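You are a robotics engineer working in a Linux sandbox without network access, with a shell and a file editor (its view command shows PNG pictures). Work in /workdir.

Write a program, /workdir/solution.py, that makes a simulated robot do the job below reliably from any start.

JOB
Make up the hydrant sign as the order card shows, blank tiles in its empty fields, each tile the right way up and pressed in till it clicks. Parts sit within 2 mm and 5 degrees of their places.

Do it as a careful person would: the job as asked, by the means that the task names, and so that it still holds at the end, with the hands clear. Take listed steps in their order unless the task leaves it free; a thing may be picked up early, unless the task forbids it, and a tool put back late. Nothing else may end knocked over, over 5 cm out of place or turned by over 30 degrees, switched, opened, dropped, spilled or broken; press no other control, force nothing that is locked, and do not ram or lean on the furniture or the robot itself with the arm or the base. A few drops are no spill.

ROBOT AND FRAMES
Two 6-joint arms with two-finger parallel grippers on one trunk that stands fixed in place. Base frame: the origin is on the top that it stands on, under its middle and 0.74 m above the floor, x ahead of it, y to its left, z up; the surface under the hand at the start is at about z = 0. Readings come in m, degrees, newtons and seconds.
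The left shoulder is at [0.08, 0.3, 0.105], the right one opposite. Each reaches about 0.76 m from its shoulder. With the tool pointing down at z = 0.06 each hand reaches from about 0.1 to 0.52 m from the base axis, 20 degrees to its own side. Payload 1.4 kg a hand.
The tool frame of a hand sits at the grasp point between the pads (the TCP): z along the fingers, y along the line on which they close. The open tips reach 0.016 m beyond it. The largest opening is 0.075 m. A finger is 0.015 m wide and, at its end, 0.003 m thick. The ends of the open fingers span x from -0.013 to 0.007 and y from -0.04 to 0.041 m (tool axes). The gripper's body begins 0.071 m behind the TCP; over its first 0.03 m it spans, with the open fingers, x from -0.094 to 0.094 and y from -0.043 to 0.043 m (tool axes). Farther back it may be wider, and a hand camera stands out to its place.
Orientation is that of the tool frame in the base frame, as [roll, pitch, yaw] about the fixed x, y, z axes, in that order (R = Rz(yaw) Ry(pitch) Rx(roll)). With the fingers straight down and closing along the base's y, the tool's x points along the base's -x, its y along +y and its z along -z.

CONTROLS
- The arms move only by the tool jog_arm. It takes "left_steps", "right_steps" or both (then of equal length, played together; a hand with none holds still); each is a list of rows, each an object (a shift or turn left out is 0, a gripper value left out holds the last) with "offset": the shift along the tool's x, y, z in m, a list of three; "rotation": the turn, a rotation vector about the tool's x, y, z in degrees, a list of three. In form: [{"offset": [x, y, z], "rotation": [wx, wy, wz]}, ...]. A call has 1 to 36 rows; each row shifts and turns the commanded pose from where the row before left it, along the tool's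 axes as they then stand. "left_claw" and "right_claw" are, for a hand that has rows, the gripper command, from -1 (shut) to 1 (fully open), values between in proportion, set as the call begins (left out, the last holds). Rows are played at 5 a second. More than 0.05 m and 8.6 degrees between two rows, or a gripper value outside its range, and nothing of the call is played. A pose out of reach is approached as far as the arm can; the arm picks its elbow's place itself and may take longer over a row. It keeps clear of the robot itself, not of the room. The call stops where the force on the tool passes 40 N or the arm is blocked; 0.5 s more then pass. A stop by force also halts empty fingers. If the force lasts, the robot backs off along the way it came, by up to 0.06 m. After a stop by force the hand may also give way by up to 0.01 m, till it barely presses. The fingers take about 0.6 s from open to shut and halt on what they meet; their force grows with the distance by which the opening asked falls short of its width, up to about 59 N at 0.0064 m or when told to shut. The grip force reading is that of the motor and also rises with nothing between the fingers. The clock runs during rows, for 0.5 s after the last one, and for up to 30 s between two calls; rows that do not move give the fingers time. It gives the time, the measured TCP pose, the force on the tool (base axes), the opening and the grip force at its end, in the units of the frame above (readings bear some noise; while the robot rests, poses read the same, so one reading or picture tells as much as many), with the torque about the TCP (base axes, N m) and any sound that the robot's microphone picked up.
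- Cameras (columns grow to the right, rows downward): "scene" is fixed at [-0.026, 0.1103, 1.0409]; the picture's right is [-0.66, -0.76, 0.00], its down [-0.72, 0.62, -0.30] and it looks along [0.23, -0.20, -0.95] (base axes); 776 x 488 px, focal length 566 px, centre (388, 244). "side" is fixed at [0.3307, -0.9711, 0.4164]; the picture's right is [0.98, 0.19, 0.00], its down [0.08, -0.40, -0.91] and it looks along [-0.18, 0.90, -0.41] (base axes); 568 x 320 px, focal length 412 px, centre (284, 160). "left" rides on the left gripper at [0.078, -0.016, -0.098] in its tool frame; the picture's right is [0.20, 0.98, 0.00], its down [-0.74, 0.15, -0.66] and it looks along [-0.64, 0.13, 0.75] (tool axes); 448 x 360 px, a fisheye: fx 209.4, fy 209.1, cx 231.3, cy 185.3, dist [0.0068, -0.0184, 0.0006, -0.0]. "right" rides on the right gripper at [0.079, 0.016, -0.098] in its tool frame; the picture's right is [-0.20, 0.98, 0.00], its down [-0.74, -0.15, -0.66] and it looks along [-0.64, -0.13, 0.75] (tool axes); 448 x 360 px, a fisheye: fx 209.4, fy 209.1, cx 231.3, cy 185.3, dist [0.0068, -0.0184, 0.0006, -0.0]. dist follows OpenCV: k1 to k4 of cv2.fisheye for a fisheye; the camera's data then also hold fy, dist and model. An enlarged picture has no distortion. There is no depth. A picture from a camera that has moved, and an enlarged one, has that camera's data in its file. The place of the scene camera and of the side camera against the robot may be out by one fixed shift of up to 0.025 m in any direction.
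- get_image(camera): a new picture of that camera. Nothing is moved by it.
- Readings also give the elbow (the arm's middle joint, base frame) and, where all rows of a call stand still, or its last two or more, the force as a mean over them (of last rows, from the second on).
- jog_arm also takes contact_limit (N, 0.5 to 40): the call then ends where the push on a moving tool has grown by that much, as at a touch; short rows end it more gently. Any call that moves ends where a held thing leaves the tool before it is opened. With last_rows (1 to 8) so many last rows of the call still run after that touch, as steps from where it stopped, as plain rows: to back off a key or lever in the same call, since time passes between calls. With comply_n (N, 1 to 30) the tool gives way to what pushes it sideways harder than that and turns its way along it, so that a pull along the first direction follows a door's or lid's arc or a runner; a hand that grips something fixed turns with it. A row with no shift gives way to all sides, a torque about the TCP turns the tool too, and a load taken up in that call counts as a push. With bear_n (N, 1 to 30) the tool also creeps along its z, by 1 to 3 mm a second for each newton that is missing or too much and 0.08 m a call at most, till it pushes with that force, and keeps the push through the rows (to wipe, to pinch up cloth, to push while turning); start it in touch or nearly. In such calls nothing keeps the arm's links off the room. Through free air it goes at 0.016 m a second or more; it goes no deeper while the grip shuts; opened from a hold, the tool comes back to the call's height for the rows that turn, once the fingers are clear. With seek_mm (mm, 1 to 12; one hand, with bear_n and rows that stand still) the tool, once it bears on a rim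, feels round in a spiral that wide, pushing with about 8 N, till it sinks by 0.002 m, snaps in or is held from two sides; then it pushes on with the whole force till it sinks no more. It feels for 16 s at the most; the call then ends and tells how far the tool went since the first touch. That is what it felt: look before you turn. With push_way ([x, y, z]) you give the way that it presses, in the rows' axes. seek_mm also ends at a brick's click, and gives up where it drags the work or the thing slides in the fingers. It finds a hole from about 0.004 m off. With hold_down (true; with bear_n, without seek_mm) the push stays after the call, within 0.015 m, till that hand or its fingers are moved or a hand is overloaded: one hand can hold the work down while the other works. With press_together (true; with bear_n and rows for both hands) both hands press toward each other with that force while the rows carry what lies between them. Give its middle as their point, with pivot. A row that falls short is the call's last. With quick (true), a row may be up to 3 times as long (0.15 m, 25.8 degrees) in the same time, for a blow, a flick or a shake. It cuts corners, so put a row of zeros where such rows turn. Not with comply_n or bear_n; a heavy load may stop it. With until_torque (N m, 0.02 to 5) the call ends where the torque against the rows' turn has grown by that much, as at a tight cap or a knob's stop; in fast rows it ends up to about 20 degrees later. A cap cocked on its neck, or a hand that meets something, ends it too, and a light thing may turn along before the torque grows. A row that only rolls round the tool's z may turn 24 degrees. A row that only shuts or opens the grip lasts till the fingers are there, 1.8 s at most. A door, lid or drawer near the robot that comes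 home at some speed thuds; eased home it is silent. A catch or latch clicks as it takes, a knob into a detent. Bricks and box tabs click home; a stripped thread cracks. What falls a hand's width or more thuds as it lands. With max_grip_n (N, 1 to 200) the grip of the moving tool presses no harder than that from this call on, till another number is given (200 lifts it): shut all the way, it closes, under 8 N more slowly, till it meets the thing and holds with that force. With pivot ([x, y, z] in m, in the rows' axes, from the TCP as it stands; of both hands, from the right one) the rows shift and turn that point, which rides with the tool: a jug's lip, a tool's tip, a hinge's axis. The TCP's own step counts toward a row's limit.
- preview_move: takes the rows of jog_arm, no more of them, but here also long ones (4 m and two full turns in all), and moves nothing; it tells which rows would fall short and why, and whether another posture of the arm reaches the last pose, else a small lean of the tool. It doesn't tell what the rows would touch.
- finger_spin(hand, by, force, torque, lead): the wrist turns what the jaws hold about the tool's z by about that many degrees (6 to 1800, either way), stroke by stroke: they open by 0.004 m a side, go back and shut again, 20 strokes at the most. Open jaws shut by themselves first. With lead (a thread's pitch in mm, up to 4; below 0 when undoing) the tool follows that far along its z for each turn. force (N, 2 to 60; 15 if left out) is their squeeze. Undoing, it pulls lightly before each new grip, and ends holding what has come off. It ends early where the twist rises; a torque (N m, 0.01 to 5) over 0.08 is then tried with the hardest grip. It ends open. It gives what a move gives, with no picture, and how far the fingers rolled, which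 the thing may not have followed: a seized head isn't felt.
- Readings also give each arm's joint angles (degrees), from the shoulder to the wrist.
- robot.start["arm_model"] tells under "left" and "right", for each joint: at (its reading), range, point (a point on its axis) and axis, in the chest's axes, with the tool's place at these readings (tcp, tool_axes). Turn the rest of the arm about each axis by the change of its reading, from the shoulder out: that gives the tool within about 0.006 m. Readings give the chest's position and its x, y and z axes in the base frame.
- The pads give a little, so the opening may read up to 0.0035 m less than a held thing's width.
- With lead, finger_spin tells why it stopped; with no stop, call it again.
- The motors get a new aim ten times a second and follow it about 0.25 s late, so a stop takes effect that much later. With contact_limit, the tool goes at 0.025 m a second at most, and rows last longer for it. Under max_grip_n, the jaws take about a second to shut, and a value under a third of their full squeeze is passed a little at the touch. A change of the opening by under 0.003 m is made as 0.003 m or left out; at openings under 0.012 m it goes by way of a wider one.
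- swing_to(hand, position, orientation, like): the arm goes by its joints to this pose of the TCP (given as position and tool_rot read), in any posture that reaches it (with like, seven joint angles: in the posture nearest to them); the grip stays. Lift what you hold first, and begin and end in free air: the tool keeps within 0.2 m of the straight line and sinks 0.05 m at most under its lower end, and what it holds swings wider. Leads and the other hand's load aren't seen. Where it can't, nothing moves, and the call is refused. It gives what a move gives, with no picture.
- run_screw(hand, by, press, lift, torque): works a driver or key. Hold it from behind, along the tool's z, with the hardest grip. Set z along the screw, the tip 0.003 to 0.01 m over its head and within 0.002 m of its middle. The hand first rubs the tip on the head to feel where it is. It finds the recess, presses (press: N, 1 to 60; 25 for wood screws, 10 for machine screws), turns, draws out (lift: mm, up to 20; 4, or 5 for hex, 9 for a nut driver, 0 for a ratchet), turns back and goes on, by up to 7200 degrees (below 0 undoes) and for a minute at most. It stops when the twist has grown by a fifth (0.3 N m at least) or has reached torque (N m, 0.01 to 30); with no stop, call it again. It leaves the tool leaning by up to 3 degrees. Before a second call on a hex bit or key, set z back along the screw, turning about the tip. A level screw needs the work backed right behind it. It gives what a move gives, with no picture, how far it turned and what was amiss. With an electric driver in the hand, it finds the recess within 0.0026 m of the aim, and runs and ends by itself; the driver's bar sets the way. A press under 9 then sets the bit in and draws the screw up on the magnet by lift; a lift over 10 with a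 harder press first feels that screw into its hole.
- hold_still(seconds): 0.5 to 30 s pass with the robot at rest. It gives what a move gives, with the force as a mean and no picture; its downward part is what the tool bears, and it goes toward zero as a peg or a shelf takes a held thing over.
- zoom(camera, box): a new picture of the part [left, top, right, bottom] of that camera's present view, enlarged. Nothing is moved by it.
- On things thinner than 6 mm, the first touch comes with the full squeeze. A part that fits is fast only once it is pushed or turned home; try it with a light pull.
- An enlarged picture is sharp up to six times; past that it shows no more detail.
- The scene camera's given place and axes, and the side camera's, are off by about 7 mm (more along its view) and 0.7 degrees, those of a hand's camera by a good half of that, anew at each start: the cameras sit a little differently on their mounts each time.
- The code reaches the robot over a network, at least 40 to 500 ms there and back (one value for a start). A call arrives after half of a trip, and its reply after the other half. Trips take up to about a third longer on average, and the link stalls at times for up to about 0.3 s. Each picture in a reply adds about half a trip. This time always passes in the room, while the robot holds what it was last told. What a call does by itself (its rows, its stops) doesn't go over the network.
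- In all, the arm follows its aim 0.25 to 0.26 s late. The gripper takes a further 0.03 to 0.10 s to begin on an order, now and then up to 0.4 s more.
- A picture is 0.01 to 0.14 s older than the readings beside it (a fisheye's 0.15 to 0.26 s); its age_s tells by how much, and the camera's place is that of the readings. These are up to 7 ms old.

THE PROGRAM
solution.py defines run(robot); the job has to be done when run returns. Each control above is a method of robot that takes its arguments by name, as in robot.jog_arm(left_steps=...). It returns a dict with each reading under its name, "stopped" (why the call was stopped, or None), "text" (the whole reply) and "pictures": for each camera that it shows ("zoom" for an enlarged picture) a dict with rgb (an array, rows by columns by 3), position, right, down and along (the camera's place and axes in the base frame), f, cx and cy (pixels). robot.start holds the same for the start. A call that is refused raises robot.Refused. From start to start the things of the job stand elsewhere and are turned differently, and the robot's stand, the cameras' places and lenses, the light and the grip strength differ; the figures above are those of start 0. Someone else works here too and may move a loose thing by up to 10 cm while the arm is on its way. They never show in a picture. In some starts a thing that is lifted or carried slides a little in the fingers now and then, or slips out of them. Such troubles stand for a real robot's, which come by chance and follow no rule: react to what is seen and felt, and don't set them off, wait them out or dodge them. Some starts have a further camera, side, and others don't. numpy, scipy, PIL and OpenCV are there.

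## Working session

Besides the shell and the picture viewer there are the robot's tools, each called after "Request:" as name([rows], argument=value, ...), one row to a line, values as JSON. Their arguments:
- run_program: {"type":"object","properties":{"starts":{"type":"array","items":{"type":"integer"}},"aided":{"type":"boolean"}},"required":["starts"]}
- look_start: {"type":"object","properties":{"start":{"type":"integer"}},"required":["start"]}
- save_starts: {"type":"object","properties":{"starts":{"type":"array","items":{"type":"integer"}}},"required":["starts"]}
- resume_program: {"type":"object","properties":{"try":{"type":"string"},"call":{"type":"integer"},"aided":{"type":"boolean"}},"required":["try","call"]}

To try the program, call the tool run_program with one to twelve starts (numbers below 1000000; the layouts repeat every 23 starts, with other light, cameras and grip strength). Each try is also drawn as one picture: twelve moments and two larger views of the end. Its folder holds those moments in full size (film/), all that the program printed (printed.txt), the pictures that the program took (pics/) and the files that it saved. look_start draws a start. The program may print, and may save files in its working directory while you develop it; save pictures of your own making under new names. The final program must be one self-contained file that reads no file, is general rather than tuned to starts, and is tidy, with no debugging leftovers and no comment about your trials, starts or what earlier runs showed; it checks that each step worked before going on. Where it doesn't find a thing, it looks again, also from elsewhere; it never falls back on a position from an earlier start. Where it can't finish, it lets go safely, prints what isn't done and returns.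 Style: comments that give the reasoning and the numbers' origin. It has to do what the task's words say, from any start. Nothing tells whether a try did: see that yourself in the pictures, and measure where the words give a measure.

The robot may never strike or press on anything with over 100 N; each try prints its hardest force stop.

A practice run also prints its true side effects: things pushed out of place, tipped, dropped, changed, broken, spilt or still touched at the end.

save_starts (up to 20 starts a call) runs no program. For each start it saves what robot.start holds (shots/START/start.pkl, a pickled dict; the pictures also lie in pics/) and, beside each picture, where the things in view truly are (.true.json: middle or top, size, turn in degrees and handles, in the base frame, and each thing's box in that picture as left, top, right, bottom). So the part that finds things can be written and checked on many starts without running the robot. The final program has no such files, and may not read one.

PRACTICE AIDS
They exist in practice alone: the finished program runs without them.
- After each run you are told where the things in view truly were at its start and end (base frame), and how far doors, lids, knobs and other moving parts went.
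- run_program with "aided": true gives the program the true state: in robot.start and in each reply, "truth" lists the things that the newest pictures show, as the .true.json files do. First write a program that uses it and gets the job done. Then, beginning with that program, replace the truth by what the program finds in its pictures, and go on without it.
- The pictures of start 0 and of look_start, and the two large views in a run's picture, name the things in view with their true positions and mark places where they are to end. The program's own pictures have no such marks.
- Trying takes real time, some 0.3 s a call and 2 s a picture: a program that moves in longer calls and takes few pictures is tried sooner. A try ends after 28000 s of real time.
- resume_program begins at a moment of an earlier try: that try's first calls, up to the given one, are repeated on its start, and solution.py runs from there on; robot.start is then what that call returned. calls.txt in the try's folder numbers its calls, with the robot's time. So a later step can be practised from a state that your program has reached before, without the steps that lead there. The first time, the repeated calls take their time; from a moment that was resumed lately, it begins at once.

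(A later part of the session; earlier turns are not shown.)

```bash
cd /workdir; cat src/40_job.py
```

```text
# ---------------------------------------------------------------------------
# The job
# ---------------------------------------------------------------------------
FOLDED = np.array([0.0, 0.0, 100.0, 80.0, 90.0, 0.0])  # hand down, 0.25 m from the shoulder and 0.15 m up
ASIDE = np.r_[-70.0, FOLDED[1:]]  # the same, swung outward: clear of the scene camera's sight of the sign
PARKED = np.array([-120.0, 10.0, 95.0, 75.0, 90.0, 0.0])  # outward and back, clear of the scene camera's sight


def pointing_down(x, y, tips, yaw):
    """The tool with its fingertips at a height and its camera toward a yaw."""
    return level(x, y, tips + TIPS, yaw) @ POINT_DOWN


FINGER_GAP = 5.5
BACK = 3.5
ELBOW_ROOM = 210.0
SAME_INK = 0.13
ON_TABLE = np.array([10, 10, 3, 0.1, 0.1, 10])


class Grip:
    """A way to hold a tile, with the camera toward a yaw in the tile's frame.

    Close to the robot's body the hand has to come askew, and leaning away from its camera's side.
    """

    def __init__(self, size, yaw, skew=0, lean=0):
        self.yaw, self.plain = yaw, yaw % 180 == 0 and skew == lean == 0
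        self.width = size[0] if yaw % 180 else size[1]
        # The fingers are 15 mm wide; askew, they meet the tile with their edges.
        self.widest = (self.width + 15 * abs(np.sin(np.radians(skew)))) / np.cos(np.radians(skew))
        self.opening = self.widest + 2 * FINGER_GAP
        hand = shift(z=abs(lean) / 20) @ pose(turn_by((0, -lean, 0))) @ pointing_down(0, 0, 0, 0)
        # Only a tile that goes into its recess needs the fingertips at an exact height over its foot.
        height, self.leeway = (GRIP, 1.2) if self.plain else (2.8, 2.0)
        self.tool = level(0, 0, height - THICK, yaw + skew) @ hand
        self.squared = level(0, 0, height - THICK, yaw) @ hand  # when the fingers have turned the tile


def grips_for(size):
    """All grips, the plainest first. Askew, the fingers would miss the ends of a long tile."""
    return [Grip(size, yaw, skew, lean) for skew in (0, 15, -15, 28, -28, 38, -38, 47, -47) for lean in (0, 15, -22, 25)
            for yaw in (0, 180, 90, 270) if abs(skew) <= 25 * (size[1] / size[0]) ** (1 if yaw % 180 else -1)]


def raised(tool, tips=TRAVEL):
    return shift(z=tips + TIPS - tool[2, 3]) @ tool


def seat(field):
    """The pose of a field's tile when it is home."""
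    return shift(*FIELDS[field][:2], PROUD)


def touching(field, other):
    """Whether only a rib lies between two fields."""
    return 0 <= other < len(FIELDS) and 0 <= field < len(FIELDS) and norm(np.subtract(FIELDS[field][:2], FIELDS[other][:2])) < 30


def tipped(field, way, back, depth, share=1.0):
    """A tile with its corner toward `way` lowest, `back` short of the recess's corner and `depth` in it."""
    x, y, size = FIELDS[field]
    corner = np.r_[way * size / 2, -THICK]
    slopes = np.degrees(2.2 / np.array(size)) * way * share
    tilt = turn_by((-slopes[1], slopes[0], 0))
    return pose(tilt, np.r_[(x, y) + corner[:2] - way * back, -depth] - tilt @ corner)


def pointing_at(place, target):
    """The tool at a place with its fingers toward a target and its camera above them."""
    way = np.subtract(target, place)
    return (level(*place, np.degrees(np.arctan2(way[1], way[0])) + 180) @ POINT_DOWN
            @ pose(turn_by((0, -np.degrees(np.arccos(-way[2] / norm(way))), 0))))


class Job:
    def __init__(self, robot):
        self.robot = robot
        self.arms = [Arm(robot, name) for name in ("left", "right")]
        self.working = None  # the arm that is out of its parking place
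        self.scene = self.scene_view = self.base = self.card = self.order = None
        self.before = None  # the scene camera's picture of the holder when all was last in order there
        self.loose = []  # the tiles on the table
        self.filled = set()  # the fields that hold their tile
        self.carried = None  # the tile in the working hand, its pose in the tool's frame, and the grip's yaw
        self.last = None  # the tile that was last taken up and has not been set
        self.reached = {}  # which arm gets to which field with which grip
        self.failed = []  # the grips that did not work out

    # -- keeping clear --
    def blocks(self):
        """The holder, the sign and the tiles in it, each as the pose of its top and its size."""
        return [(shift(z=top), size) for size, top in STAND] + [(seat(field), FIELDS[field][2]) for field in self.filled]

    def heights(self, points):
        """How high the table, the holder or the sign is under some points."""
        heights = np.full(len(points), TABLE)
        hollows = [(shift(x, y, -RECESS), np.add(size, PLAY)) for field, (x, y, size) in enumerate(FIELDS) if field not in self.filled]
        for top, size in self.blocks() + hollows:
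            heights[rectangle_distance(points - top[:3, 3], size) < 0] = top[2, 3]
        return heights

    def clearance(self, arm, angles, opening, tiles=()):
        """The least distance in mm of the hand from the card, the sign, the mast and the given tiles."""
        tool = arm.tool(angles)
        body = [(x, y, z) for x in (-94, 0) for y in (-52, 0, 52) for z in (-75, -115)]
        camera = [(x, y, z) for x in (70, 98) for y in (-30, 30) for z in (-85, -120)]
        points = carry(tool, np.r_[finger_points(opening, -1), finger_points(opening, 1), body, camera])
        wrist = carry(inverse(arm.sign), arm.chain(angles + arm.offsets)[2][3:])
        radii = np.r_[np.zeros(len(points)), 50, 50, 40]
        points = np.r_[points, wrist]
        plates = [(self.base @ shift(*other.points[0, :2], FOOT_PLATE[1]), FOOT_PLATE[0]) for other in self.arms]
        gaps = []
        for top, size in self.blocks() + plates + [(tile.place, tile.size) for tile in tiles]:
            local = carry(inverse(top), points)
            gaps.append(np.maximum(rectangle_distance(local, size), local[:, 2]))
        posts = [(self.base[:2, 3], 35)] + [(other.foot()[:2], 70) for other in self.arms if other is not arm]
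        gaps += [np.linalg.norm(points[:, :2] - middle, axis=1) - radius for middle, radius in posts]
        if self.card is not None:  # the card with its stand fills all that lies behind its board
            left, right, bottom, top = CARD_BOARD
            x, y, z = carry(inverse(self.card), points).T
            gaps.append(np.max([z, left - x, x - right, y - top], axis=0) - 6)
        return float((np.min(gaps, axis=0) - radii).min())

    def sweep(self, arm, start, end):
        """From one posture to another by the joints, but with the fingertips' height changing evenly."""
        heights = [arm.tool(angles)[2, 3] for angles in (start, end)]
        count = int(np.max(np.abs(end - start) / (5, 5, 6, 6, 6, 7))) + 1
        path = []
        for share in np.arange(1, count + 1) / count:
            angles = start + share * (end - start)
            tool = arm.tool(angles)
            levelled = arm.solve(shift(z=np.interp(share, (0, 1), heights) - tool[2, 3]) @ tool, margin=0)
            path.append(angles if levelled is None else levelled)
        return path

    def route(self, arm, goal, opening):
        """A way to a posture over all that lies on the table, round the card and the arm's own foot."""
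        def stop(angles, drawn_in):
            tool = arm.tool(angles)
            tool = raised(tool, max(TRAVEL, tool[2, 3] - TIPS))
            return arm.solve(arm.outward(tool, max(-drawn_in, ELBOW_ROOM - norm((tool[:3, 3] - arm.foot())[:2]))), 0)

        tool = arm.tool(arm.aim)
        lift = arm.straight(tool, raised(tool), 10) if tool[2, 3] < raised(tool)[2, 3] - 5 else [arm.aim]
        width = max(arm.opening(), opening or 0)
        needed = min(12, self.clearance(arm, lift[-1], width) - 3, self.clearance(arm, goal, width) - 3)
        for drawn_in in (0, 40, 80, 130, 200):
            stops = [lift[-1], stop(lift[-1], drawn_in), stop(goal, drawn_in), goal]
            if any(angles is None for angles in stops):
                continue
            path = [angles for start, end in zip(stops, stops[1:]) if norm(end - start) > 0.5
                    for angles in self.sweep(arm, start, end)]
            if all(self.clearance(arm, angles, width) >= needed for angles in path):
                return lift + path
        raise Trouble(f"no clear way for the {arm.name} arm")

    def travel(self, arm, goal, opening=None):
        self.call_up(arm)
        if not arm.play(self.route(arm, goal, opening), opening):
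            dbg('SHORT', arm.angles(), goal)  #DBG
            raise Trouble(f"the {arm.name} arm was stopped on its way")
        arm.swing(goal)

    def call_up(self, arm):
        """Only one arm is over the table at a time, so the two never meet."""
        if self.working is not arm:
            self.park()
            arm.swing(ASIDE)
            self.working = arm

    def park(self):
        arm = self.working
        if arm is not None:
            self.travel(arm, ASIDE)
            arm.swing(PARKED)
            self.working = None

    # -- the sign, the card and the tiles from afar --
    def scene_zoom(self, box):
        return Picture(self.robot.zoom(camera="scene", box=box)["pictures"]["zoom"])

    def find_sign(self):
        """Find the sign in the scene camera; from here on its middle is the origin of all places."""
        self.scene = Picture(self.robot.get_image(camera="scene")["pictures"]["scene"])
        views = [view for view in framed_fields(self.scene) if tilt_of(self.scene.camera @ view) < 15]
        if not views:
            raise Trouble("the sign is not to be seen")
        picture = self.scene_zoom(self.scene.box_round(views[0], box_corners(SIGN)))
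        self.scene_view, agreement = fit_edges(picture, views[0], sign_edges(), (5, 3, 2), np.full(6, 100.0))
        if agreement < 0.6:
            raise Trouble("the sign does not have the expected fields")
        sign = self.scene.camera @ self.scene_view
        dbg('sign', agreement, untwist(sign))  #DBG
        for arm in self.arms:
            # The camera's place is out by some centimetres, but the sign's height is known.
            arm.sign = level(*sign[:2, 3], SIGN_HEIGHT, yaw_of(sign))
        self.find_base()

    def find_base(self):
        """The robot's base frame, from where the two arms find their feet."""
        found, given = np.array([arm.foot() for arm in self.arms]), np.array([arm.points[0] for arm in self.arms])
        yaws = [np.degrees(np.arctan2(*(feet[0] - feet[1])[1::-1])) for feet in (found, given)]
        self.base = level(*found.mean(0), yaws[0] - yaws[1]) @ shift(*-given.mean(0))

    def glance(self):
        """A picture of the holder with nothing in the way."""
        self.park()
        picture = self.scene_zoom(self.scene.box_round(self.scene_view, box_corners(np.add(HOLDER, 90))))
        overlay('glance', picture)  #DBG
        return picture

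    def read_card(self, picture, world, enlarge):
        """Take the order from a picture that shows the card's whole frame. Returns whether it does."""
        for view in framed_fields(picture):
            if tilt_of(inverse(world) @ view) < 25:
                continue
            close = enlarge(view)
            view, agreement = fit_edges(close, view, lambda eye: PRINT_EDGES, (5, 3, 2), np.full(6, 100.0))
            dbg('card', agreement); overlay('card', close, (view, PRINT_EDGES))  #DBG
            if agreement > 0.9:
                self.order = [read_ink(close, view @ shift(x, y), size) for x, y, size in FIELDS]
                # The card's drawing is larger than the sign, so it is farther off than it seems.
                self.card = inverse(world) @ pose(view[:3, :3], CARD_SCALE * view[:3, 3])
                dbg('card at', untwist(self.card))  #DBG
                return True
        return False

    def find_card(self):
        """Read the card with the scene camera or, where that does not see all of it, with a hand's."""
        frame = box_corners(SIGN)[:4]
        self.park()
        if self.read_card(self.scene, self.scene_view, lambda view: self.scene_zoom(self.scene.box_round(view, frame))):
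            return
        for aside in (0, -100, 100):
            for arm in sorted(self.arms, key=lambda arm: abs(arm.foot()[0])):
                # From above the sign's near edge, with the fingers pointing at where a card behind it stands.
                angles = arm.solve(pointing_at((np.clip(arm.foot()[0], -80, 80), -70, 230), (aside, 240, 150)))
                if angles is None:
                    continue
                self.travel(arm, FOLDED)
                arm.swing(angles)
                arm.wait(1)
                picture, _, world = arm.look([90, 10, 370, 190])
                overlay('cardwide', picture)  #DBG
                found = self.read_card(picture, world, lambda view: arm.look(arm.lens.box_round(view, frame))[0])
                arm.swing(FOLDED)
                if found:
                    return
        raise Trouble("the order card is not to be seen whole")

    def survey(self):
        """Find the loose tiles with the scene camera, in overlapping enlarged pictures."""
        self.park()
        tiles = []
        size = np.array([self.scene.width, self.scene.height])
        for corner in [(x, y) for x in (0, 0.3, 0.6) for y in (0, 0.3, 0.6)]:
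            box = np.r_[size * corner, size * np.add(corner, 0.4)].astype(int)
            ground = self.scene.on_plane(self.scene_view @ shift(z=TABLE), box[[0, 1, 2, 1, 2, 3, 0, 3]].reshape(4, 2))
            reach = carry(self.base, [(0, -750, 0), (620, 750, 0)])  # what either hand can get to
            low = np.maximum(ground[:, :2].min(0), reach[:, :2].min(0))
            high = np.minimum(ground[:, :2].max(0), reach[:, :2].max(0))
            if (high - low).min() < 60:
                continue
            picture = self.scene_zoom(box.tolist())
            found = find_tiles(picture, self.scene_view, (low + high) / 2, 2 * ((high - low) // 2),
                               ALONG_TABLE, picture.cover(self.standing(self.scene_view) + self.links(self.scene_view)))
            overlay('survey', picture, *[(self.scene_view @ t.place, tile_edges(t.size)) for t in found])  #DBG
            tiles += found
        known, self.loose = self.loose, []
        self.note(tiles, known)

    def note(self, tiles, known=()):
        """Add tiles to the loose ones. Of one that still lies where it did, keep what a close look told."""
        for tile in sorted(tiles, key=lambda tile: -tile.agreement):
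            if all(norm(tile.place[:2, 3] - other.place[:2, 3]) > 12 for other in self.loose):
                for old in known:
                    off = untwist(inverse(old.place) @ tile.place)
                    if old.size == tile.size and norm(off[:2]) < 12:
                        if abs(off[5]) > 90:
                            tile.turn()
                        tile.rise, tile.doubts = old.rise, old.doubts
                self.loose.append(tile)

    def search(self):
        """Look over the table with the hands' cameras, for tiles that the scene camera does not show."""
        for arm in self.by_turn():
            for swivel, bend in product((-75, -40, -5, 30, 65), ((-15, 110, 85), (22, 74, 82))):
                if not self.missing():
                    return
                angles = np.r_[swivel, bend, FOLDED[4:]]
                if self.clearance(arm, angles, OPENING) < 20:
                    continue
                self.travel(arm, angles, OPENING)
                arm.wait(1)
                picture, _, world = arm.look([90, 5, 370, 230])
                middle = picture.on_plane(world @ shift(z=TABLE), [(picture.width / 2, picture.height / 2)])[0]
                found = find_tiles(picture, world, middle, (440, 440), ON_TABLE,
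                                   picture.cover(arm.fingers() + self.standing(world), 4))
                overlay('search', picture, *[(world @ t.place, tile_edges(t.size)) for t in found])  #DBG
                self.note([tile for tile in found if tile.agreement > 0.8])

    def standing(self, world):
        """The sign and the card as bodies in a picture: their white is no tile."""
        bodies = [(world, box_corners(SIGN, PROUD, 0))]
        if self.card is not None:
            left, right, bottom, top = CARD_BOARD
            bodies.append((world @ self.card, np.array([(x, y, 0) for x in (left, right) for y in (bottom, top)])))
        return bodies

    def links(self, world):
        """The upper arms and forearms as bodies in a picture: they are white as well."""
        cube = np.array(list(product((-36, 36), repeat=3)))
        joints = [(world @ inverse(arm.sign), arm.chain(arm.aim + arm.offsets)[2]) for arm in self.arms]
        return [(view, np.r_[points[k] + cube, points[k + 1] + cube]) for view, points in joints for k in (1, 2)]

    def fields_for(self, tile):
        """The fields that a tile belongs in, each with the turn that sets it the right way up."""
        if tile.doubts >= 2:
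            return []
        distances = {(field, turn): ink_distance(self.order[field], ink)
                     for field in range(len(FIELDS)) if FIELDS[field][2] == tile.size
                     for turn, ink in ((0, tile.ink), (180, tile.ink[::-1, ::-1].copy()))}
        limit = min(min(distances.values()) + 0.05, SAME_INK)
        fits = [fit for fit, distance in distances.items() if distance < limit]
        # H and 0 read the same upside down, but like all characters they are printed 0.2 mm above the middle.
        return [(field, turn) for field, turn in fits
                if (field, 180 - turn) not in fits or tile.rise * (90 - turn) >= 0]

    # -- getting to know an arm --
    def viewpoints(self, arm):
        """Tool poses over the sign and, for an arm that does not reach it, some that look at it from afar."""
        side = np.sign(arm.foot()[0])
        outward = 90 - 90 * side  # a camera at this yaw is on the arm's own side
        for x, y, tips, turn in ((30, -10, 55, 45), (30, -10, 45, 90), (60, 40, 30, 0), (-10, 40, 30, 0), (-60, -50, 30, 0),
                                 (60, -50, 30, 0), (20, -20, 35, -35), (30, 0, 30, 130), (80, 0, 30, 45), (50, -30, 30, 20)):
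            yield pointing_down(side * x, y, tips, outward - side * turn)
        for out, height, spin in ((420, 110, 0), (470, 70, 30), (470, 70, -30), (350, 120, 0), (500, 60, 0), (420, 80, 40),
                                  (420, 80, -40)):
            place = np.r_[arm.foot()[:2] * (1 - out / norm(arm.foot()[:2])), height]
            # The camera sees between the fingertips at 32 degrees to the fingers.
            yield pointing_at(place, (0, 0, 0)) @ level(0, 0, 0, spin) @ pose(turn_by((0, 32, 0)))

    def acquaint(self, arm):
        """Look at the empty sign from several postures: that tells where hand and camera truly are."""
        brightest = None
        for tool in self.viewpoints(arm):
            angles = arm.solve(tool)
            if angles is None or self.clearance(arm, angles, OPENING) < 12:
                continue
            self.travel(arm, angles, OPENING)
            arm.wait(1)
            picture, angles, view = arm.look(arm.WIDE_BOX)
            if arm.sightings:
                view, agreement = fit_edges(picture, view, sign_edges(), (12, 6, 3, 2), np.full(6, 100.0),
                                            picture.cover(arm.fingers(), 10))
            if not arm.sightings or agreement < 0.7:  # most of the error is in the wrist's pitch
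                view, agreement = search_sign(picture, [
                    inverse(arm.tool(angles + (0, 0, 0, pitch, 0, 0)) @ arm.mount) @ level(0, 0, z, yaw)
                    for pitch in (-6, -3, 0, 3, 6) for z in (-8, 0, 8) for yaw in (-3, 0, 3)])
            dbg(arm.name, 'sight', agreement, angles); overlay('cal', picture, (view, sign_edges()))  #DBG
            if agreement > 0.7:
                arm.sightings.append((angles, view))
                arm.calibrate()
            red = picture.rgb[..., 0].astype(np.float32)  # in red, all of the sign is lighter than the fingers
            brightest = red if brightest is None else np.maximum(brightest, red)
            corners = [find_tip_corners(picture, brightest, arm.mount, shade) for shade in (0.35, 0.5, 0.65)]
            dbg('tips', np.ptp(corners, axis=0).ravel())  #DBG
            if len(arm.sightings) >= 6 and np.ptp(corners, axis=0).max() < 2:
                break  # nothing dark behind the fingertips blurs their outline any more
        if len(arm.sightings) >= 3:
            arm.tips = picture, corners[1]
            arm.calibrate()
            keep('tips_' + arm.name, (picture.__dict__, brightest, arm.tips[1], arm.mount, arm.given_mount))  #DBG

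    def prepare(self):
        for arm in self.arms:
            arm.swing(FOLDED)
            arm.swing(ASIDE)
            arm.swing(PARKED)
        self.find_sign()
        self.find_card()
        for arm in self.arms:
            self.acquaint(arm)
        self.find_base()
        self.find_card()  # a hand that is not yet known misplaces it by some centimetres
        self.survey()
        self.before = self.glance()
```

```bash
cd /workdir; cat src/50_handle.py
```

```text
    # -- taking a tile --
    def behold(self, arm, tile, grip):
        """Bring the hand over a tile and renew what is known of it. Returns its place as this arm finds it."""
        self.travel(arm, arm.reach(raised(tile.place @ grip.tool)), grip.opening)
        arm.wait(1)
        picture, _, world = arm.look([140, 60, 320, 240])
        found = find_tiles(picture, world, tile.place[:2, 3], (160, 160), ON_TABLE,
                           picture.cover(arm.fingers() + self.standing(world), 4))
        overlay('tiles', picture, *[(world @ t.place, tile_edges(t.size)) for t in found])  #DBG
        for seen in found:
            if abs(yaw_of(inverse(tile.place) @ seen.place)) > 90:
                seen.turn()
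            off = untwist(inverse(tile.place) @ seen.place)
            if seen.size == tile.size and norm(off[:2]) < 24 and abs(off[5]) < 50:
                dbg('seen', seen.agreement, off, ink_distance(tile.ink, seen.ink), 'rise', ink_rise(picture, world @ seen.place, tile.size))  #DBG
                if grip.plain:  # from its side, a tile's two ends look alike
                    tile.ink, tile.rise = seen.ink, ink_rise(picture, world @ seen.place, tile.size)
                return seen.place
        tile.doubts += 1
        raise Trouble("a tile is not where it was seen")

    def settle(self, arm, tile, place, grip):
        """Lower the open fingers beside a tile on the table. Returns its pose in the tool's frame."""
        bias = 0.0
        for _ in range(10):
            arm.creep(arm.reach(shift(z=bias) @ place @ grip.tool))
            picture, _, world = arm.look(arm.NEAR_BOX)
            view, agreement = fit_tile(picture, world @ place, tile.size, ON_TABLE, picture.cover(arm.fingers(), 4))
            overlay('near', picture, (view, tile_edges(tile.size)))  #DBG
            if agreement < 0.45:
                raise Trouble("a tile has gone from under the hand")
            place, held = inverse(world) @ view, arm.mount @ view
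            off = untwist(inverse(grip.tool @ held))
            dbg('near', bias, agreement, 'place', untwist(place), 'off', off)  #DBG
            if np.abs(off[:2]).max() < 2.5 and abs(off[2]) < grip.leeway and np.abs(off[3:5]).max() < 2:
                return held
            # Small moves stick and jump, so each try is a new descent.
            bias = np.clip(bias - 0.3 * off[2], -2, 2)
            arm.play([arm.reach(shift(z=18) @ place @ grip.tool)] * 2)
        raise Trouble("the fingers do not settle beside a tile")

    def take(self, arm, tile, held, grip):
        """Grip the tile between the fingers and lift it."""
        arm.wait(4, 0)
        self.loose = [other for other in self.loose if other is not tile]
        # The fingers square the tile up between them; along them it stays as it lay.
        self.carried = tile, twist(untwist(held @ grip.tool) * (1, 0, 1, 0, 1, 0)) @ inverse(grip.squared), grip
        self.last = tile
        arm.play(arm.straight(arm.tool(), raised(arm.tool()), 8) + [arm.reach(raised(arm.tool()))])
        self.check_hold(arm)

    def check_grip(self, arm, picture, over_table=False):
        """See how the tile sits in the hand. Returns its pose in the tool's frame."""
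        tile, held, grip = self.carried
        edges = tile_edges(tile.size, over_table)
        doubt = np.array([0.5, 0.2, 0.5, 0.3, 1, 0.3] if over_table else [0.2, 0.1, 0.2, 0.2, 0.5, 0.2])
        view, agreement = fit_edges(picture, inverse(arm.mount) @ held, edges, (8, 5, 3, 2) if over_table else (5, 3, 2),
                                    doubt, picture.cover(arm.fingers(), 7 if over_table else 4))
        moved = untwist(inverse(held) @ arm.mount @ view)
        dbg('held', agreement, arm.opening(), untwist(POINT_DOWN @ arm.mount @ view), 'moved', moved)  #DBG
        overlay('held', picture, (view, edges))  #DBG
        if over_table or norm(moved[:3]) > 0.7 or norm(moved[3:]) > 2:
            self.carried = tile, arm.mount @ view, grip
        off = untwist(inverse(grip.tool @ self.carried[1]))
        if agreement < 0.4 or abs(off[0]) > 4 or abs(off[2]) > 2 or norm(off[3:]) > 6:
            raise Trouble("a tile has shifted in the fingers")
        return self.carried[1]

    def holding(self, arm):
        """The pads give by about a millimetre."""
        return self.carried is not None and self.carried[2].width - 3.5 < arm.opening() < self.carried[2].widest + 1.5

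    def check_hold(self, arm):
        if not self.holding(arm):
            raise Trouble("a tile has slipped from the fingers")

    def let_go(self, arm):
        """Open the fingers a little, with no strain left in the arm to drag the tile, and rise."""
        arm.play([arm.angles()] * 2)
        arm.wait(2, arm.opening() + 9)
        self.carried = None
        arm.creep(arm.reach(shift(z=12) @ arm.tool()))

    def put(self, arm, place):
        """Lay the carried tile on the table."""
        tile, held, _ = self.carried
        tool = place @ inverse(held)
        self.travel(arm, arm.reach(raised(tool)))
        self.check_hold(arm)
        low = arm.reach(shift(z=-2) @ tool)
        arm.play(arm.straight(arm.tool(), tool, 4) + [low + arm.leaning(low, np.array([0, 0, -4.0]), place[:3, 3])] * 3)
        lies = arm.tool() @ held
        dbg('put', untwist(inverse(place) @ lies), arm.force())  #DBG
        tile.place = level(*lies[:2, 3], TABLE + THICK, yaw_of(lies))
        self.let_go(arm)
        self.loose.append(tile)

    # -- setting a tile in its field --
    def locate(self, arm):
        """The tool's true pose over the sign, what turns true poses into the arm's own, and the picture."""
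        picture, angles, world = arm.look(arm.SIGN_BOX)
        bodies = [(inverse(arm.mount) @ self.carried[1], box_corners(self.carried[0].size))] if self.carried else []
        view, agreement = world, 0.0
        for rise in (0, 3, 6):  # under load the arm bends, and the hand is higher than the motors tell
            guess = world @ shift(z=-rise)
            tiles = [(guess @ seat(field), box_corners(np.add(FIELDS[field][2], 3), 1.5, -PROUD)) for field in self.filled]
            view, agreement = fit_edges(picture, guess, sign_edges(self.filled), (9, 5, 3, 2), np.array([10, 10, 10, 1, 1, 1]),
                                        picture.cover(arm.fingers() + bodies + tiles, 4))
            if agreement > 0.75:
                break
        overlay('locate', picture, (view, sign_edges(self.filled)))  #DBG
        tool = inverse(arm.mount @ view)
        dbg('locate', agreement, rise, untwist(inverse(tool) @ arm.tool(angles)), 'F', arm.force())  #DBG
        if agreement <= 0.75:
            raise Trouble("the hand's camera does not make out the sign")
        return tool, arm.tool(angles) @ inverse(tool), picture

    def insert(self, arm, field, turn):
        """Dip the carried tile's corner into its recess, slide it into the recess's corner, and level it."""
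        upright = level(0, 0, 0, turn)
        held, drift = self.check_grip(arm, arm.look(arm.NEAR_BOX)[0], True) @ upright, np.eye(4)
        ways = self.corners_for(arm, field, (self.carried[2].yaw + turn) % 360)

        def aim(place, push=(0, 0), down=0.0):
            angles = arm.reach(drift @ place @ inverse(held))
            return angles + arm.leaning(angles, np.r_[way * push, -down], carry(drift @ place, (0, 0, -THICK)))

        self.travel(arm, arm.reach(raised(tipped(field, ways[0], BACK, 0) @ inverse(held))))
        for way, down in zip(cycle(ways), (5, 5, 7, 7)):
            for _ in range(4):
                self.check_hold(arm)
                arm.creep(aim(tipped(field, way, BACK, -7)))
                tool, drift, picture = self.locate(arm)
                held = self.check_grip(arm, picture) @ upright
                off = untwist(inverse(tipped(field, way, BACK, -7)) @ tool @ held)
                dbg('hover', off)  #DBG
                if np.abs(off[:2]).max() < 2:
                    break
            path = [aim(tipped(field, way, BACK, min(depth, 2)), down=min(down, (depth + 7) / 2)) for depth in range(-5, 10, 2)]
            path += [aim(tipped(field, way, (BACK, 0), 2), (0, push), down) for push in (2, 4, 6, 6)]
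            path += [aim(tipped(field, way, 0, 2), push, down) for push in ((2, 5), (4, 3), (6, 1), (6, 1), (4, 4), (1, 6), (1, 6))]
            path += [aim(tipped(field, way, 0, 2 + share, 1 - share), (2, 2), down + 2 * share) for share in (0.25, 0.5, 0.75, 1, 1)]
            # A tile that is in its recess stays there when it is pushed back.
            path += [aim(tipped(field, way, 0, 3, 0), -push, down) for push in (1, 3, 4, 4)]
            arm.play(path)
            off = untwist(inverse(seat(field)) @ self.locate(arm)[0] @ held)
            dbg('flat', field, off)  #DBG
            if np.abs(off[:2]).max() < 2.2 and off[2] < 2.8 and self.holding(arm):
                self.let_go(arm)
                return drift
            arm.play([arm.angles()] + [arm.reach(shift(z=12) @ arm.tool())] * 2)
        raise Trouble("a tile does not go into its recess")

    def press(self, arm, field, drift):
        """Press a tile home with the tips of the shut fingers, harder by steps till it snaps."""
        x, y, _ = FIELDS[field]
        yaw = 180 * round(yaw_of(arm.tool()) / 180)

        def aim(tips, down=0.0):
            tool = drift @ pointing_down(x, y, tips, yaw)
            angles = arm.reach(tool)
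            return angles + arm.leaning(angles, np.array([0, 0, -down]), carry(tool, (0, 0, TIPS)))

        self.filled.add(field)
        arm.play([aim(PROUD + 10)] * 3 + [aim(PROUD + 7), aim(PROUD + 4, 1), aim(PROUD + 2, 3)] + [aim(PROUD + 1, 4)] * 2, 0)
        tips = carry(self.locate(arm)[0], (0, 0, TIPS)) - (x, y, PROUD)
        dbg('touch', tips)  #DBG
        if tips[2] > 3:
            self.filled.remove(field)
            raise Trouble("a tile lies on the rim of its recess")
        for down in (12, 20, 26, 32, 38, 44, 50, 56):
            if "snap" in arm.heard or not arm.play([aim(PROUD, down - 3)] + [aim(PROUD, down)] * 2):
                break
            dbg('press', down, arm.force())  #DBG
        arm.play([aim(PROUD, down / 2), aim(PROUD), aim(PROUD + 10), aim(TRAVEL), aim(TRAVEL)])
        if "snap" not in arm.heard:
            self.filled.remove(field)
            raise Trouble("a tile does not snap in")
```

```bash
cd /workdir; cat src/60_plan.py; for s in 19 6; do echo "== $s"; python3 dev/rep.py runs/021_start$s | cut -c1-200 | tail -32; done
```

```text
    # -- what to do next --
    def open_fields(self):
        """The fields that may be filled now.

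        A tile needs room on one side to slide in, and the fingers are wider than a narrow tile: so the
        narrow fields come before their neighbours, and no empty field is left between two tiles.
        """
        def may_wait(other, field):
            beyond = 2 * other - field
            hemmed = touching(other, beyond) and (beyond in self.filled or FIELDS[beyond][2] == NARROW)
            return FIELDS[other][2] != NARROW and not hemmed

        return [field for field in range(len(FIELDS)) if field not in self.filled and all(
            may_wait(other, field) for other in (field - 1, field + 1) if touching(field, other) and other not in self.filled)]

    def missing(self):
        """The empty fields for which no tile has been found."""
        fits = np.zeros((len(self.loose), len(FIELDS)))
        for row, tile in enumerate(self.loose):
            fits[row, [field for field, _ in self.fields_for(tile) if field not in self.filled]] = 1
        served = {field for row, field in zip(*linear_sum_assignment(-fits)) if fits[row, field]}
        return set(range(len(FIELDS))) - self.filled - served

    def has_failed(self, arm, tool):
        return any(other is arm and norm(tried[:3, 3] - tool[:3, 3]) < 8 and norm(turn_of(inverse(tried) @ tool)) < 6
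                   for other, tried in self.failed)

    def can_grip(self, arm, tile, place, grip, room):
        """Whether an arm gets its open fingers round a tile at a place with that much room to spare."""
        tool = place @ grip.tool
        if self.has_failed(arm, tool):
            return False
        others = [other for other in self.loose if other is not tile and norm(other.place[:2, 3] - place[:2, 3]) < 120]
        return all(angles is not None and self.clearance(arm, angles, grip.opening, others) > room
                   for angles in (arm.solve(stop, 3) for stop in (tool, raised(tool))))

    def corners_for(self, arm, field, yaw):
        """The corners of a recess into which an arm can slide a tile: it comes from a side with no tile."""
        tool = Grip(FIELDS[field][2], yaw).tool
        if (arm.name, field, yaw) not in self.reached:
            tools = {way: tipped(field, np.array(way), 0, 0) @ tool for way in product((1, -1), repeat=2)}
            self.reached[arm.name, field, yaw] = [way for way, tool in tools.items() if all(
                arm.solve(arm.outward(stop, 12), 4) is not None for stop in (tool, raised(tool)))]
        return [np.array(way) for way in self.reached[arm.name, field, yaw]
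                if not (touching(field, field - way[0]) and field - way[0] in self.filled)]

    def can_set(self, arm, field, yaw):
        return (len(arm.sightings) >= 3 and len(self.corners_for(arm, field, yaw)) > 0
                and not self.has_failed(arm, seat(field) @ Grip(FIELDS[field][2], yaw).tool))

    def ways_in(self, tile, place, fits, room):
        """How a tile at a place can be taken straight to one of the fields: arm, grip, field and turn."""
        grips = [Grip(tile.size, yaw) for yaw in (0, 180)]
        return ((arm, grip, field, turn) for arm in self.by_turn() for grip in grips for field, turn in fits
                if self.can_set(arm, field, (grip.yaw + turn) % 360) and self.can_grip(arm, tile, place, grip, room))

    def by_turn(self):
        return sorted(self.arms, key=lambda arm: arm is not self.working)

    def free_places(self, tile, near):
        """Places on the table where a tile would lie well apart from all else, the nearest first."""
        spots = carry(self.base, [(x, y, 0) for x in range(150, 460, 20) for y in range(-460, 461, 20)])[:, :2]
        free = rectangle_distance(spots, HOLDER) > 40
        for other in self.loose:
            free &= (other is tile) | (np.linalg.norm(spots - other.place[:2, 3], axis=1) > 62)
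        for arm in self.arms:
            free &= np.linalg.norm(spots - arm.foot()[:2], axis=1) > ELBOW_ROOM
        return sorted(spots[free], key=lambda spot: norm(spot - near[:2]))

    def relay(self, arm, tile, fits, room):
        """A grip for this arm and a place to lay a tile from where it can be taken to one of the fields."""
        grips = (grip for grip in grips_for(tile.size) if self.can_grip(arm, tile, tile.place, grip, room))
        grips = list(islice(grips, 4))
        setters = [other for other in self.arms if any(self.can_set(other, field, yaw) for field, _ in fits for yaw in (0, 180))]
        for spot in self.free_places(tile, tile.place[:3, 3]) if grips and setters else []:
            if norm(spot - arm.foot()[:2]) > 470 or min(norm(spot - other.foot()[:2]) for other in setters) > 470:
                continue
            for turn in (0, 180, 45, -45, 135, -135, 90, -90):
                place = level(*spot, TABLE + THICK, turn)
                grip = next((grip for grip in grips if self.can_grip(arm, tile, place, grip, 8)), None)
                if grip and all(any(self.ways_in(tile, place @ level(0, 0, 0, off), fits, 8)) for off in (0, -10, 10)):
                    return grip, place
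        return None

    def plan(self):
        """The next move: arm, tile, grip, and a field with the tile's turn or else a place."""
        now = self.open_fields()
        due = [(tile, [fit for fit in self.fields_for(tile) if fit[0] in now]) for tile in self.loose]
        due = [(tile, fits) for tile, fits in due if fits]
        for room in (3, 1, -1):
            ways = [(tile, fits, list(self.ways_in(tile, tile.place, fits, room))) for tile, fits in due]
            direct = {field for _, _, options in ways for _, _, field, _ in options}
            for arm in self.by_turn():
                for tile, _, options in ways:
                    for other, grip, field, turn in options:
                        if other is arm:
                            return arm, tile, grip, (field, turn)
                for tile, fits, options in ways:
                    move = None if options or direct.issuperset(field for field, _ in fits) else self.relay(arm, tile, fits, room)
                    if move:
                        return arm, tile, *move
        return None

    def rehearse(self, arm, place, grip):
        """Ask the robot whether the hand gets down to a pose, also if that lies 8 mm nearer than thought."""
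        self.call_up(arm)
        tool = place @ grip.tool
        stops = [arm.solve(stop, margin=0) for stop in (arm.outward(raised(tool), -8), arm.outward(tool, -8))]
        with suppress(Trouble):
            if all(angles is not None for angles in stops) and arm.allows(self.route(arm, arm.reach(raised(tool)), grip.opening) + stops):
                return True
        self.failed.append((arm, tool))
        return False

    def step(self, arm, tile, grip, goal):
        """Make one move of the plan. Returns whether the hand got as far as the tile."""
        to_field = isinstance(goal, tuple)
        dbg('PLAN', arm.name, tile.size, untwist(tile.place), grip.yaw, untwist(grip.tool @ POINT_DOWN)[3:], goal if to_field else untwist(goal))  #DBG
        if not all(self.rehearse(arm, place, grip) for place in [tile.place] + [goal] * (not to_field)):
            dbg('refused')  #DBG
            return False
        fits = self.fields_for(tile)
        with self.trying(arm, tile.place @ grip.tool):
            place = self.behold(arm, tile, grip)
            if self.fields_for(tile) != fits and not (to_field and goal in self.fields_for(tile)):
                return True  # from close by it is another tile, or the other way up
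            self.take(arm, tile, self.settle(arm, tile, place, grip), grip)
        if not to_field:
            self.put(arm, goal)
            return True
        field, turn = goal
        arm.heard = ""
        with self.trying(arm, seat(field) @ level(0, 0, 0, turn) @ grip.tool):
            self.press(arm, field, self.insert(arm, field, turn))
        self.last, self.before = None, self.glance()
        checkpoint(self, f'set{len(self.filled)}')  #DBG
        return True

    @contextmanager
    def trying(self, arm, tool):
        """If this goes wrong, other ways are tried before this one again."""
        self.failed.append((arm, tool))
        yield
        self.failed.pop()

    # -- when something has gone wrong --
    def lay_down(self):
        """Lay whatever is in the hand on the nearest free place."""
        arm = self.working
        if arm is not None and self.holding(arm):
            tile, _, grip = self.carried
            places = (level(*spot, TABLE + THICK, turn) for spot in self.free_places(tile, arm.tool()[:3, 3])
                      for turn in (0, 180, 90, -90))
            place = next((place for place in places if self.can_grip(arm, tile, place, grip, 8) and self.rehearse(arm, place, grip)), None)
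            if place is None:
                raise Trouble("there is no free place to lay a tile")
            self.put(arm, place)
        self.carried = None

    def fetch(self, stray):
        """Take a tile off the holder. White on white the hand's camera is no help, but here the arms are best known."""
        grips = grips_for(stray.size)
        for room, grip, arm in product((3, 1, -1, -4), grips, sorted(self.arms, key=lambda arm: norm(arm.foot() - stray.place[:3, 3]))):
            if self.can_grip(arm, stray, stray.place, grip, room) and self.rehearse(arm, stray.place, grip):
                break
        else:
            self.failed.clear()
            raise Trouble("a tile lies on the holder where no hand gets at it")
        tool = stray.place @ grip.tool
        dbg('FETCH', arm.name, room, grip.yaw, untwist(grip.tool @ POINT_DOWN)[3:])  #DBG
        with self.trying(arm, tool):
            self.travel(arm, arm.reach(raised(tool, TRAVEL + 8)), grip.opening)
            arm.creep(arm.reach(tool))
            dbg('down', untwist(inverse(tool) @ arm.tool()))  #DBG
            self.take(arm, stray, inverse(grip.tool), grip)
        self.lay_down()

    def recover(self):
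        """Lay down what is in the hand, look at the table anew, and clear the holder of a fallen tile."""
        self.lay_down()
        self.survey()
        if self.last is not None:
            picture = self.glance()
            stray = find_stray(self.before, picture, self.scene_view, self.last.size, self.heights)
            dbg('STRAY', stray.agreement, untwist(stray.place), self.missing()); overlay('stray', picture, (self.scene_view @ stray.place, tile_edges(stray.size)))  #DBG
            on_table = carry(stray.place, box_corners(stray.size))[:, 2].max() < TABLE + THICK + 1
            if stray.agreement > (0.4 if self.missing() else 0.6) and not on_table:
                self.loose = [tile for tile in self.loose if norm(tile.place[:2, 3] - stray.place[:2, 3]) > 15]
                self.fetch(stray)
                self.survey()

    def make_up(self):
        """Fill the fields. Three moves a tile, and a mishap with every other one, are more than a good run needs."""
        moves, troubles, unsure = 0, 0, False
        while len(self.filled) < len(FIELDS):
            try:
                if unsure:
                    self.recover()
                    unsure = False
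                move = self.plan()
                if move is None:
                    self.search()
                    self.failed.clear()
                    move = self.plan()
                if move is None:
                    troubles += 2
                    raise Trouble("no tile for an open field is in reach")
                moves += 1 if self.step(*move) else 0.05
            except Trouble as trouble:
                dbg('TROUBLE', trouble); checkpoint(self, 'trouble')  #DBG
                troubles, unsure = troubles + 1, True
                if troubles > 14:
                    raise
            if moves > 3 * len(FIELDS):
                raise Trouble("the tiles are moved about without getting any further")

    def finish(self):
        """Leave the hands empty and clear of the work, and tell what is not as the card shows."""
        for chore in (self.lay_down, self.park):
            try:
                chore()
            except Trouble as trouble:
                print(f"Not done: {trouble}.")
        wrong = set(range(len(FIELDS))) - self.filled
        if self.before is not None:
            picture = self.scene_zoom(self.scene.box_round(self.scene_view, box_corners(SIGN)))
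            for field in self.filled:
                ink = read_ink(picture, self.scene_view @ seat(field), FIELDS[field][2])
                dbg('final', field, ink_distance(self.order[field], ink))  #DBG
                if ink_distance(self.order[field], ink) > 2 * SAME_INK:
                    wrong.add(field)
        if wrong:
            print(f"Not done: fields {sorted(field + 1 for field in wrong)}, counted in reading order, are not as the card shows.")
        else:
            print("Done: every tile has snapped in, and the sign reads as the card does.")


def run(robot):
    job = Job(robot)
    try:
        job.prepare()
        checkpoint(job, 'prep'); dbg('loose', len(job.loose), job.missing())  #DBG
        job.make_up()
    except Trouble as trouble:
        print(f"Stopped: {trouble}.")
    job.finish()
    dbg('FILLED', len(job.filled))  #DBG
== 19
== runs/021_start19
[77 90s] loose 17 set()
79 R1 r12 g0 (7, 0) n2 z-10.8 |h2 -0.3 -0.5 1.0 -0.1 0.5 t1.8
114 R1 l12 g180 (-247,-222)->(-277,-172) [39.0 -0.0 175.7]
131 R1 r50 g0 (4, 180) n2 z-11.7 |h1 -0.5 -0.4 1.1 -0.3 0.6 t1.6
167 R1 r25 g180 (1, 0) !173 a tile is not where it was seen
185 R1 r25 g0 (1, 0) n4 z-11.2 |h1 -0.4 -0.3 0.5 -0.2 0.4 t1.6
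225 R1 r25 g0 (0, 0) n2 z-11.3 |h1 -0.4 -0.4 0.6 -0.3 0.3 t1.7
259 R1 r25 g0 (8, 180) n1 z-11.8 |h1 0.2 -0.3 -0.2 -0.1 -0.9 t0.6
286 R1 r25 g0 (6, 0) n1 z-12.2 |h1 -0.3 -0.3 0.9 -0.6 0.8 t1.7
315 R1 l25 g90 (-321,-44)->(-314,-31) [0.0 0.0 90.0]
332 R1 r12 g0 (15, 180) n1 z-12.0 |h1 -0.4 -0.0 1.3 -0.2 0.4 t1.6
365 R1 l25 g0 (-179,102)->(-253,7) [0.0 22.0 0.0]
382 R1 r25 g0 (14, 0) n2 z-11.2 |h1 -0.5 -0.2 0.8 -0.5 0.7 t1.8
417 R1 r25 g180 (13, 0) n6 z-11.7 |h1 -0.1 -0.3 0.9 -0.4 0.3 t1.6
461 R1 r25 g180 (2, 0) n1 z-11.9 |h1 -0.2 -0.3 1.5 -0.2 -0.6 t1.6
492 R1 r25 g0 (3, 0) n1 z-11.6 |h1 0.1 -0.3 0.8 -0.2 -0.4 t1.7
522 R1 r25 g0 (5, 180) n2 z-11.5 !543 the hand's camera does not make out the sign S0.35 (-164.9 66.3 -7.3 0.0 0.0 -0.5)
563 R1 l25 g90 (-191,67)->(-192,66) [0.0 0.0 105.0]
584 R1 r25 g180 (16, 180) !584 a move leaves the reach of the left arm !584 a move leaves the reach of the left arm !584 a move leaves the reach of the left arm !584 a move leaves the reach of the lef
[585 926s] FILLED 11
[585 926s] real 835.62 cpu 36.24
== 6
== runs/021_start6
[87 101s] loose 16 {8, 13, 14}
89 R1 l25 g180 (1, 0) n1 z-11.7 |h2 0.4 0.2 0.4 -0.2 -0.6 t1.2
119 R1 r50 g180 (4, 180) n2 z-12.2 |h1 -0.5 -0.5 0.7 -0.3 0.4 t0.8
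152 R1 r12 g180 (7, 180) n1 z-11.7 |h1 0.0 -0.6 1.1 -0.1 -0.0 t1.2
182 R1 l25 g0 (6, 180) n1 z-11.6 |h1 -0.2 0.3 0.8 0.4 0.5 t1.3
214 R3 l12 g0 (-320,-153)->(-271,-66) [0.0 -15.0 0.0]
233 R3 l12 g0 (15, 180) n2 z-10.8 |h2 -0.2 -0.2 1.2 -0.7 -0.8 t1.2
267 R3 l25 g90 (-195,94)->(-192,55) [0.0 0.0 90.0]
285 R3 l25 g0 (16, 180) n1 z-11.5 |h1 0.3 0.4 0.8 0.1 -0.1 t1.1 !309 a move leaves the reach of the left arm !309 a move leaves the reach of the left arm !309 a move leaves the reach of the left arm !
[310 463s] FILLED 6
[310 463s] real 405.14 cpu 15.94
```

```bash
cd /workdir; for s in 13 19 6; do echo "== $s"; grep -n "TROUBLE a move" runs/021_start$s/out.txt | head -2 | cut -c1-100; n=$(grep -n "TROUBLE a move leaves the reach of the left" runs/021_start$s/out.txt | head -1 | cut -d: -f1); sed -n "$((n-8)),$((n+1))p" runs/021_start$s/out.txt | cut -c1-260; tail -5 runs/021_start$s/calls.txt | cut -c1-200; done; cat dev/hooks.py | head -80; cat dev/xall.py
```

```text
== 13
97:[172 275s] TROUBLE a move leaves the reach of the right arm
187:[344 548s] TROUBLE a move leaves the reach of the left arm
[337 533s] held 0.88 36.9 [ -1.48  -0.   -11.44  -3.43   0.02 179.96] moved [ 0.    0.   -0.    0.    0.19 -0.  ]
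[337 533s] hover [-1.73  0.37 -1.68 -0.22  0.37  0.37]
[339 540s] locate 1.0 0 [-3.58 -2.6   0.53  0.22 -0.54  0.19] F [-5.24  2.53  4.2 ]
[339 540s] flat 7 [-0.2  -0.47  1.31 -0.53 -0.49  0.06]
[342 545s] creep [ 59.61  52.54  47.85  75.68  89.45 -28.73] move [ 0.    0.32 -3.31  3.    0.   -0.  ] used [ 0.    1.15 -0.56  0.4   0.   -0.  ] lag [ 0.16  0.24  0.42 -0.29  0.12  0.18] miss [0.81 0.81 2.77 0.43 0.48 0.  ]
[343 548s]    * jog_arm {'heard': 'snap'}
[344 548s] locate 1.0 0 [-1.5  -0.82 -0.09 -0.03 -0.2   0.16] F [-0.6   0.29  3.9 ]
[344 548s] touch [0.04 1.93 0.38]
[344 548s] TROUBLE a move leaves the reach of the left arm
[344 548s] checkpoint trouble
341 542.6 s jog_arm
342 545.4 s jog_arm
343 547.8 s jog_arm
344 548.1 s zoom
345 548.6 s zoom
== 19
324:[584 926s] TROUBLE a move leaves the reach of the left arm
326:[584 926s] TROUBLE a move leaves the reach of the left arm
[571 901s] seen 0.99 [-0.36 -2.36 -0.5   0.01 -0.01 -1.01] 0.02 rise 0.12
[572 904s] creep [  50.33   37.99   66.13   72.81   88.53 -114.03] move [ 0.4   0.92  8.87 -9.64  0.09 -0.86] used [ 0.27  0.68  0.26 -0.26  0.18 -0.3 ] lag [ 0.29  0.78  0.14 -0.07  0.24 -0.05] miss [ 0.08  0.46 -0.22 -0.17  0.02  0.24]
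[573 904s] near 0.0 0.89 place [-190.32   63.39  -10.31   -0.05   -0.06   -0.83] off [-1.39  2.01  2.51  0.13 -0.08 -0.31]
[575 908s] creep [  50.66   38.73   73.58   65.86   88.49 -114.91] move [ 0.2   0.29  1.98 -3.36  0.05  0.21] used [ 0.27  0.72  0.21 -0.18  0.    0.33] lag [ 0.13  0.53  0.35 -0.32  0.01  0.2 ] miss [-1.07  0.35  0.83  0.16 -0.09  0.01]
[576 908s] near -0.75 0.88 place [-190.55   63.35  -10.2    -0.11   -0.1    -0.77] off [-0.8  -0.04 -1.72  0.01  0.2  -0.12]
[581 921s] put [-0.96  1.9  -2.57  0.27 -0.27 -0.27] [0.84 0.61 4.55]
[584 926s] creep [42.23 54.73 47.66 75.06 88.53 42.14] move [-0.    0.14 -2.98  2.85 -0.    0.  ] used [-0.    0.72 -0.44  0.3  -0.    0.  ] lag [-0.06  0.88 -1.2   0.82  0.07  0.04] miss [ 0.93 -0.05  1.88  0.    0.1   0.1 ]
[584 926s] PLAN right (25.0, 38.0) [-258.89    8.42   -7.3    -0.      0.    178.55] 180 [  0.   0. 180.] (16, 180)
[584 926s] TROUBLE a move leaves the reach of the left arm
[584 926s] checkpoint trouble
581 921.1 s jog_arm
582 922.0 s jog_arm
583 923.3 s jog_arm
584 925.8 s jog_arm
585 926.3 s zoom
== 6
198:[309 463s] TROUBLE a move leaves the reach of the left arm
200:[309 463s] TROUBLE a move leaves the reach of the left arm
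[301 452s] flat 16 [ 0.27  0.42  0.8   0.05 -0.08 -0.04]
[304 458s] creep [ 65.46  56.66  40.82  82.33  89.17 -22.55] move [ 0.    0.76 -4.17  3.42  0.   -0.  ] used [ 0.    0.41 -0.48  0.25  0.   -0.  ] lag [ 0.03  0.98 -1.28  0.79  0.02  0.03] miss [ 0.04  0.17 -1.01 -0.11 -0.3  -0.  ]
[306 460s] locate 1.0 0 [-0.53  0.06 -1.95  0.22 -0.46 -0.01] F [1.31 1.19 4.7 ]
[306 460s] touch [-0.88  0.27  1.12]
[307 461s] press 12 [-1.51 -0.79 10.3 ]
[308 462s] press 20 [-0.81 -0.89 18.6 ]
[309 463s]    * jog_arm {'heard': 'snap'}
[309 463s] press 26 [-1.11 -1.69 24.2 ]
[309 463s] TROUBLE a move leaves the reach of the left arm
[309 463s] checkpoint trouble
306 459.8 s zoom
307 461.0 s jog_arm
308 462.2 s jog_arm
309 463.4 s jog_arm
310 463.7 s zoom

import pickle, json, time as _time, traceback, builtins
np.set_printoptions(suppress=True,precision=2,linewidth=220)
_out=None; _rob=None
def dbg(*a):
    a=[round(float(x),2) if isinstance(x,(float,np.floating)) else x for x in a]
    if _out: builtins.print(f'[{_rob.n} {_rob.t:.0f}s]',*a,file=_out,flush=True)
    else: builtins.print(*a)
def keep(name,obj):
    if _out: pickle.dump(obj,open(f'{name}.pkl','wb'))
def overlay(name,picture,*things):
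    im=picture.rgb[...,::-1].copy(); im=cv2.resize(im,None,fx=1,fy=1)
    for (view,edges),col in zip(things,[(0,255,0),(255,0,255),(0,255,255),(255,255,0)]*9):
        e=edges(inverse(view)[:3,3]) if callable(edges) else edges
        for u in picture.pixels(view,e[:,:3]): cv2.circle(im,tuple(np.round(u*8).astype(int).clip(-9999,9999).tolist()),4,col,-1,shift=3)
    if _out:
        cv2.imwrite(f'o{_rob.n:04d}_{name}.jpg',im)
        d=dict(picture.__dict__); d['rgb']=cv2.imencode('.jpg',d['rgb'],[1,97])[1]; d.pop('grey')
        pickle.dump((d,[t[0] for t in things]),open(f'r{_rob.n:04d}_{name}.pkl','wb'))
    return im
def rawpic(f):
    d,views=pickle.load(open(f,'rb')); d['rgb']=cv2.imdecode(d['rgb'],1); d['grey']=d['rgb'][...,1].astype(np.float32); return _obj(Picture,d),views
def loadpic(p):
    c=json.load(open(p+'.json')); c['rgb']=cv2.imread(p+'.png')[:,:,::-1].copy(); return Picture(c)
class Spy:
    def __init__(s,robot): s.robot=robot; s.start=robot.start; s.Refused=robot.Refused; s.n=0; s.t=0; s.t0=_time.time(); s.log=[]
    def __getattr__(s,name):
        def call(**kw):
            if _time.time()-s.t0>2100: raise RuntimeError('watchdog')
            r=getattr(s.robot,name)(**kw); s.n+=1; s.t=r.get('time_s',s.t)
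            s.log.append((s.n,name,{k:v for k,v in kw.items() if not k.endswith('steps')},{k:v for k,v in r.items() if k not in('pictures','text')}))
            extra={k:v for k,v in r.items() if not k.startswith(('left','right','chest')) and k not in('text','time_s','pictures','truth','taken') and v}
            if extra: dbg('   *',name,extra)
            return r
        return call
def harness(robot,main):
    global _out,_rob
    _out=open('out.txt','w'); _rob=Spy(robot); t=_time.time()
    try: main(_rob)
    except Exception: traceback.print_exc(file=_out); traceback.print_exc(limit=-2)
    dbg('real',_time.time()-t,'cpu',_time.process_time()); pickle.dump(_rob.log,open('log.pkl','wb'))
def checkpoint(job,name,**more):
    if not _out: return
    def strip(a): 
        d=dict(a.__dict__); d.pop('robot'); d['reply']={k:v for k,v in a.reply.items() if k!='pictures'}
        d['lens']=a.lens.__dict__; d['tips']=None if a.tips is None else (a.tips[0].__dict__,a.tips[1]); return d
    d={k:v for k,v in job.__dict__.items() if k not in('robot','arms','working','scene','loose','carried','failed','before','last')}; d['failed']=[]; d['last']=None if job.last is None else job.last.__dict__; d['before']=None if job.before is None else job.before.__dict__; d['carried']=None if job.carried is None else (job.carried[0].__dict__,job.carried[1],job.carried[2].__dict__)
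    pickle.dump(dict(job=d,arms=[strip(a) for a in job.arms],working=None if job.working is None else job.arms.index(job.working),
        scene=job.scene.__dict__,loose=[t.__dict__ for t in job.loose],more=more,n=_rob.n),open(f'c{_rob.n:04d}_{name}.pkl','wb'))
    dbg('checkpoint',name)
def _obj(c,d):
    o=c.__new__(c); o.__dict__.update(d); return o
def restore(path,robot=None):
    d=pickle.load(open(path,'rb')); job=_obj(Job,d['job']); job.robot=robot; job.arms=[]
    for a in d['arms']:
        a=_obj(Arm,a); a.robot=robot; a.lens=_obj(Picture,a.lens)
        if a.tips is not None: a.tips=(_obj(Picture,a.tips[0]),a.tips[1])
        job.arms.append(a)
    job.working=None if d['working'] is None else job.arms[d['working']]
    job.scene=_obj(Picture,d['scene']); job.loose=[_obj(Tile,t) for t in d['loose']]
    if job.__dict__.get('before'): job.before=_obj(Picture,job.before)
    job.last=_obj(Tile,job.last) if job.__dict__.get('last') else None
    for t in job.loose: t.__dict__.setdefault('doubts',0)
    if job.__dict__.get('carried'): job.carried=(_obj(Tile,job.carried[0]),job.carried[1],_obj(Grip,job.carried[2]))
    if robot is not None: robot.n=d['n']
    return job,d['more']
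main=run
def run(robot): harness(robot,main)
```

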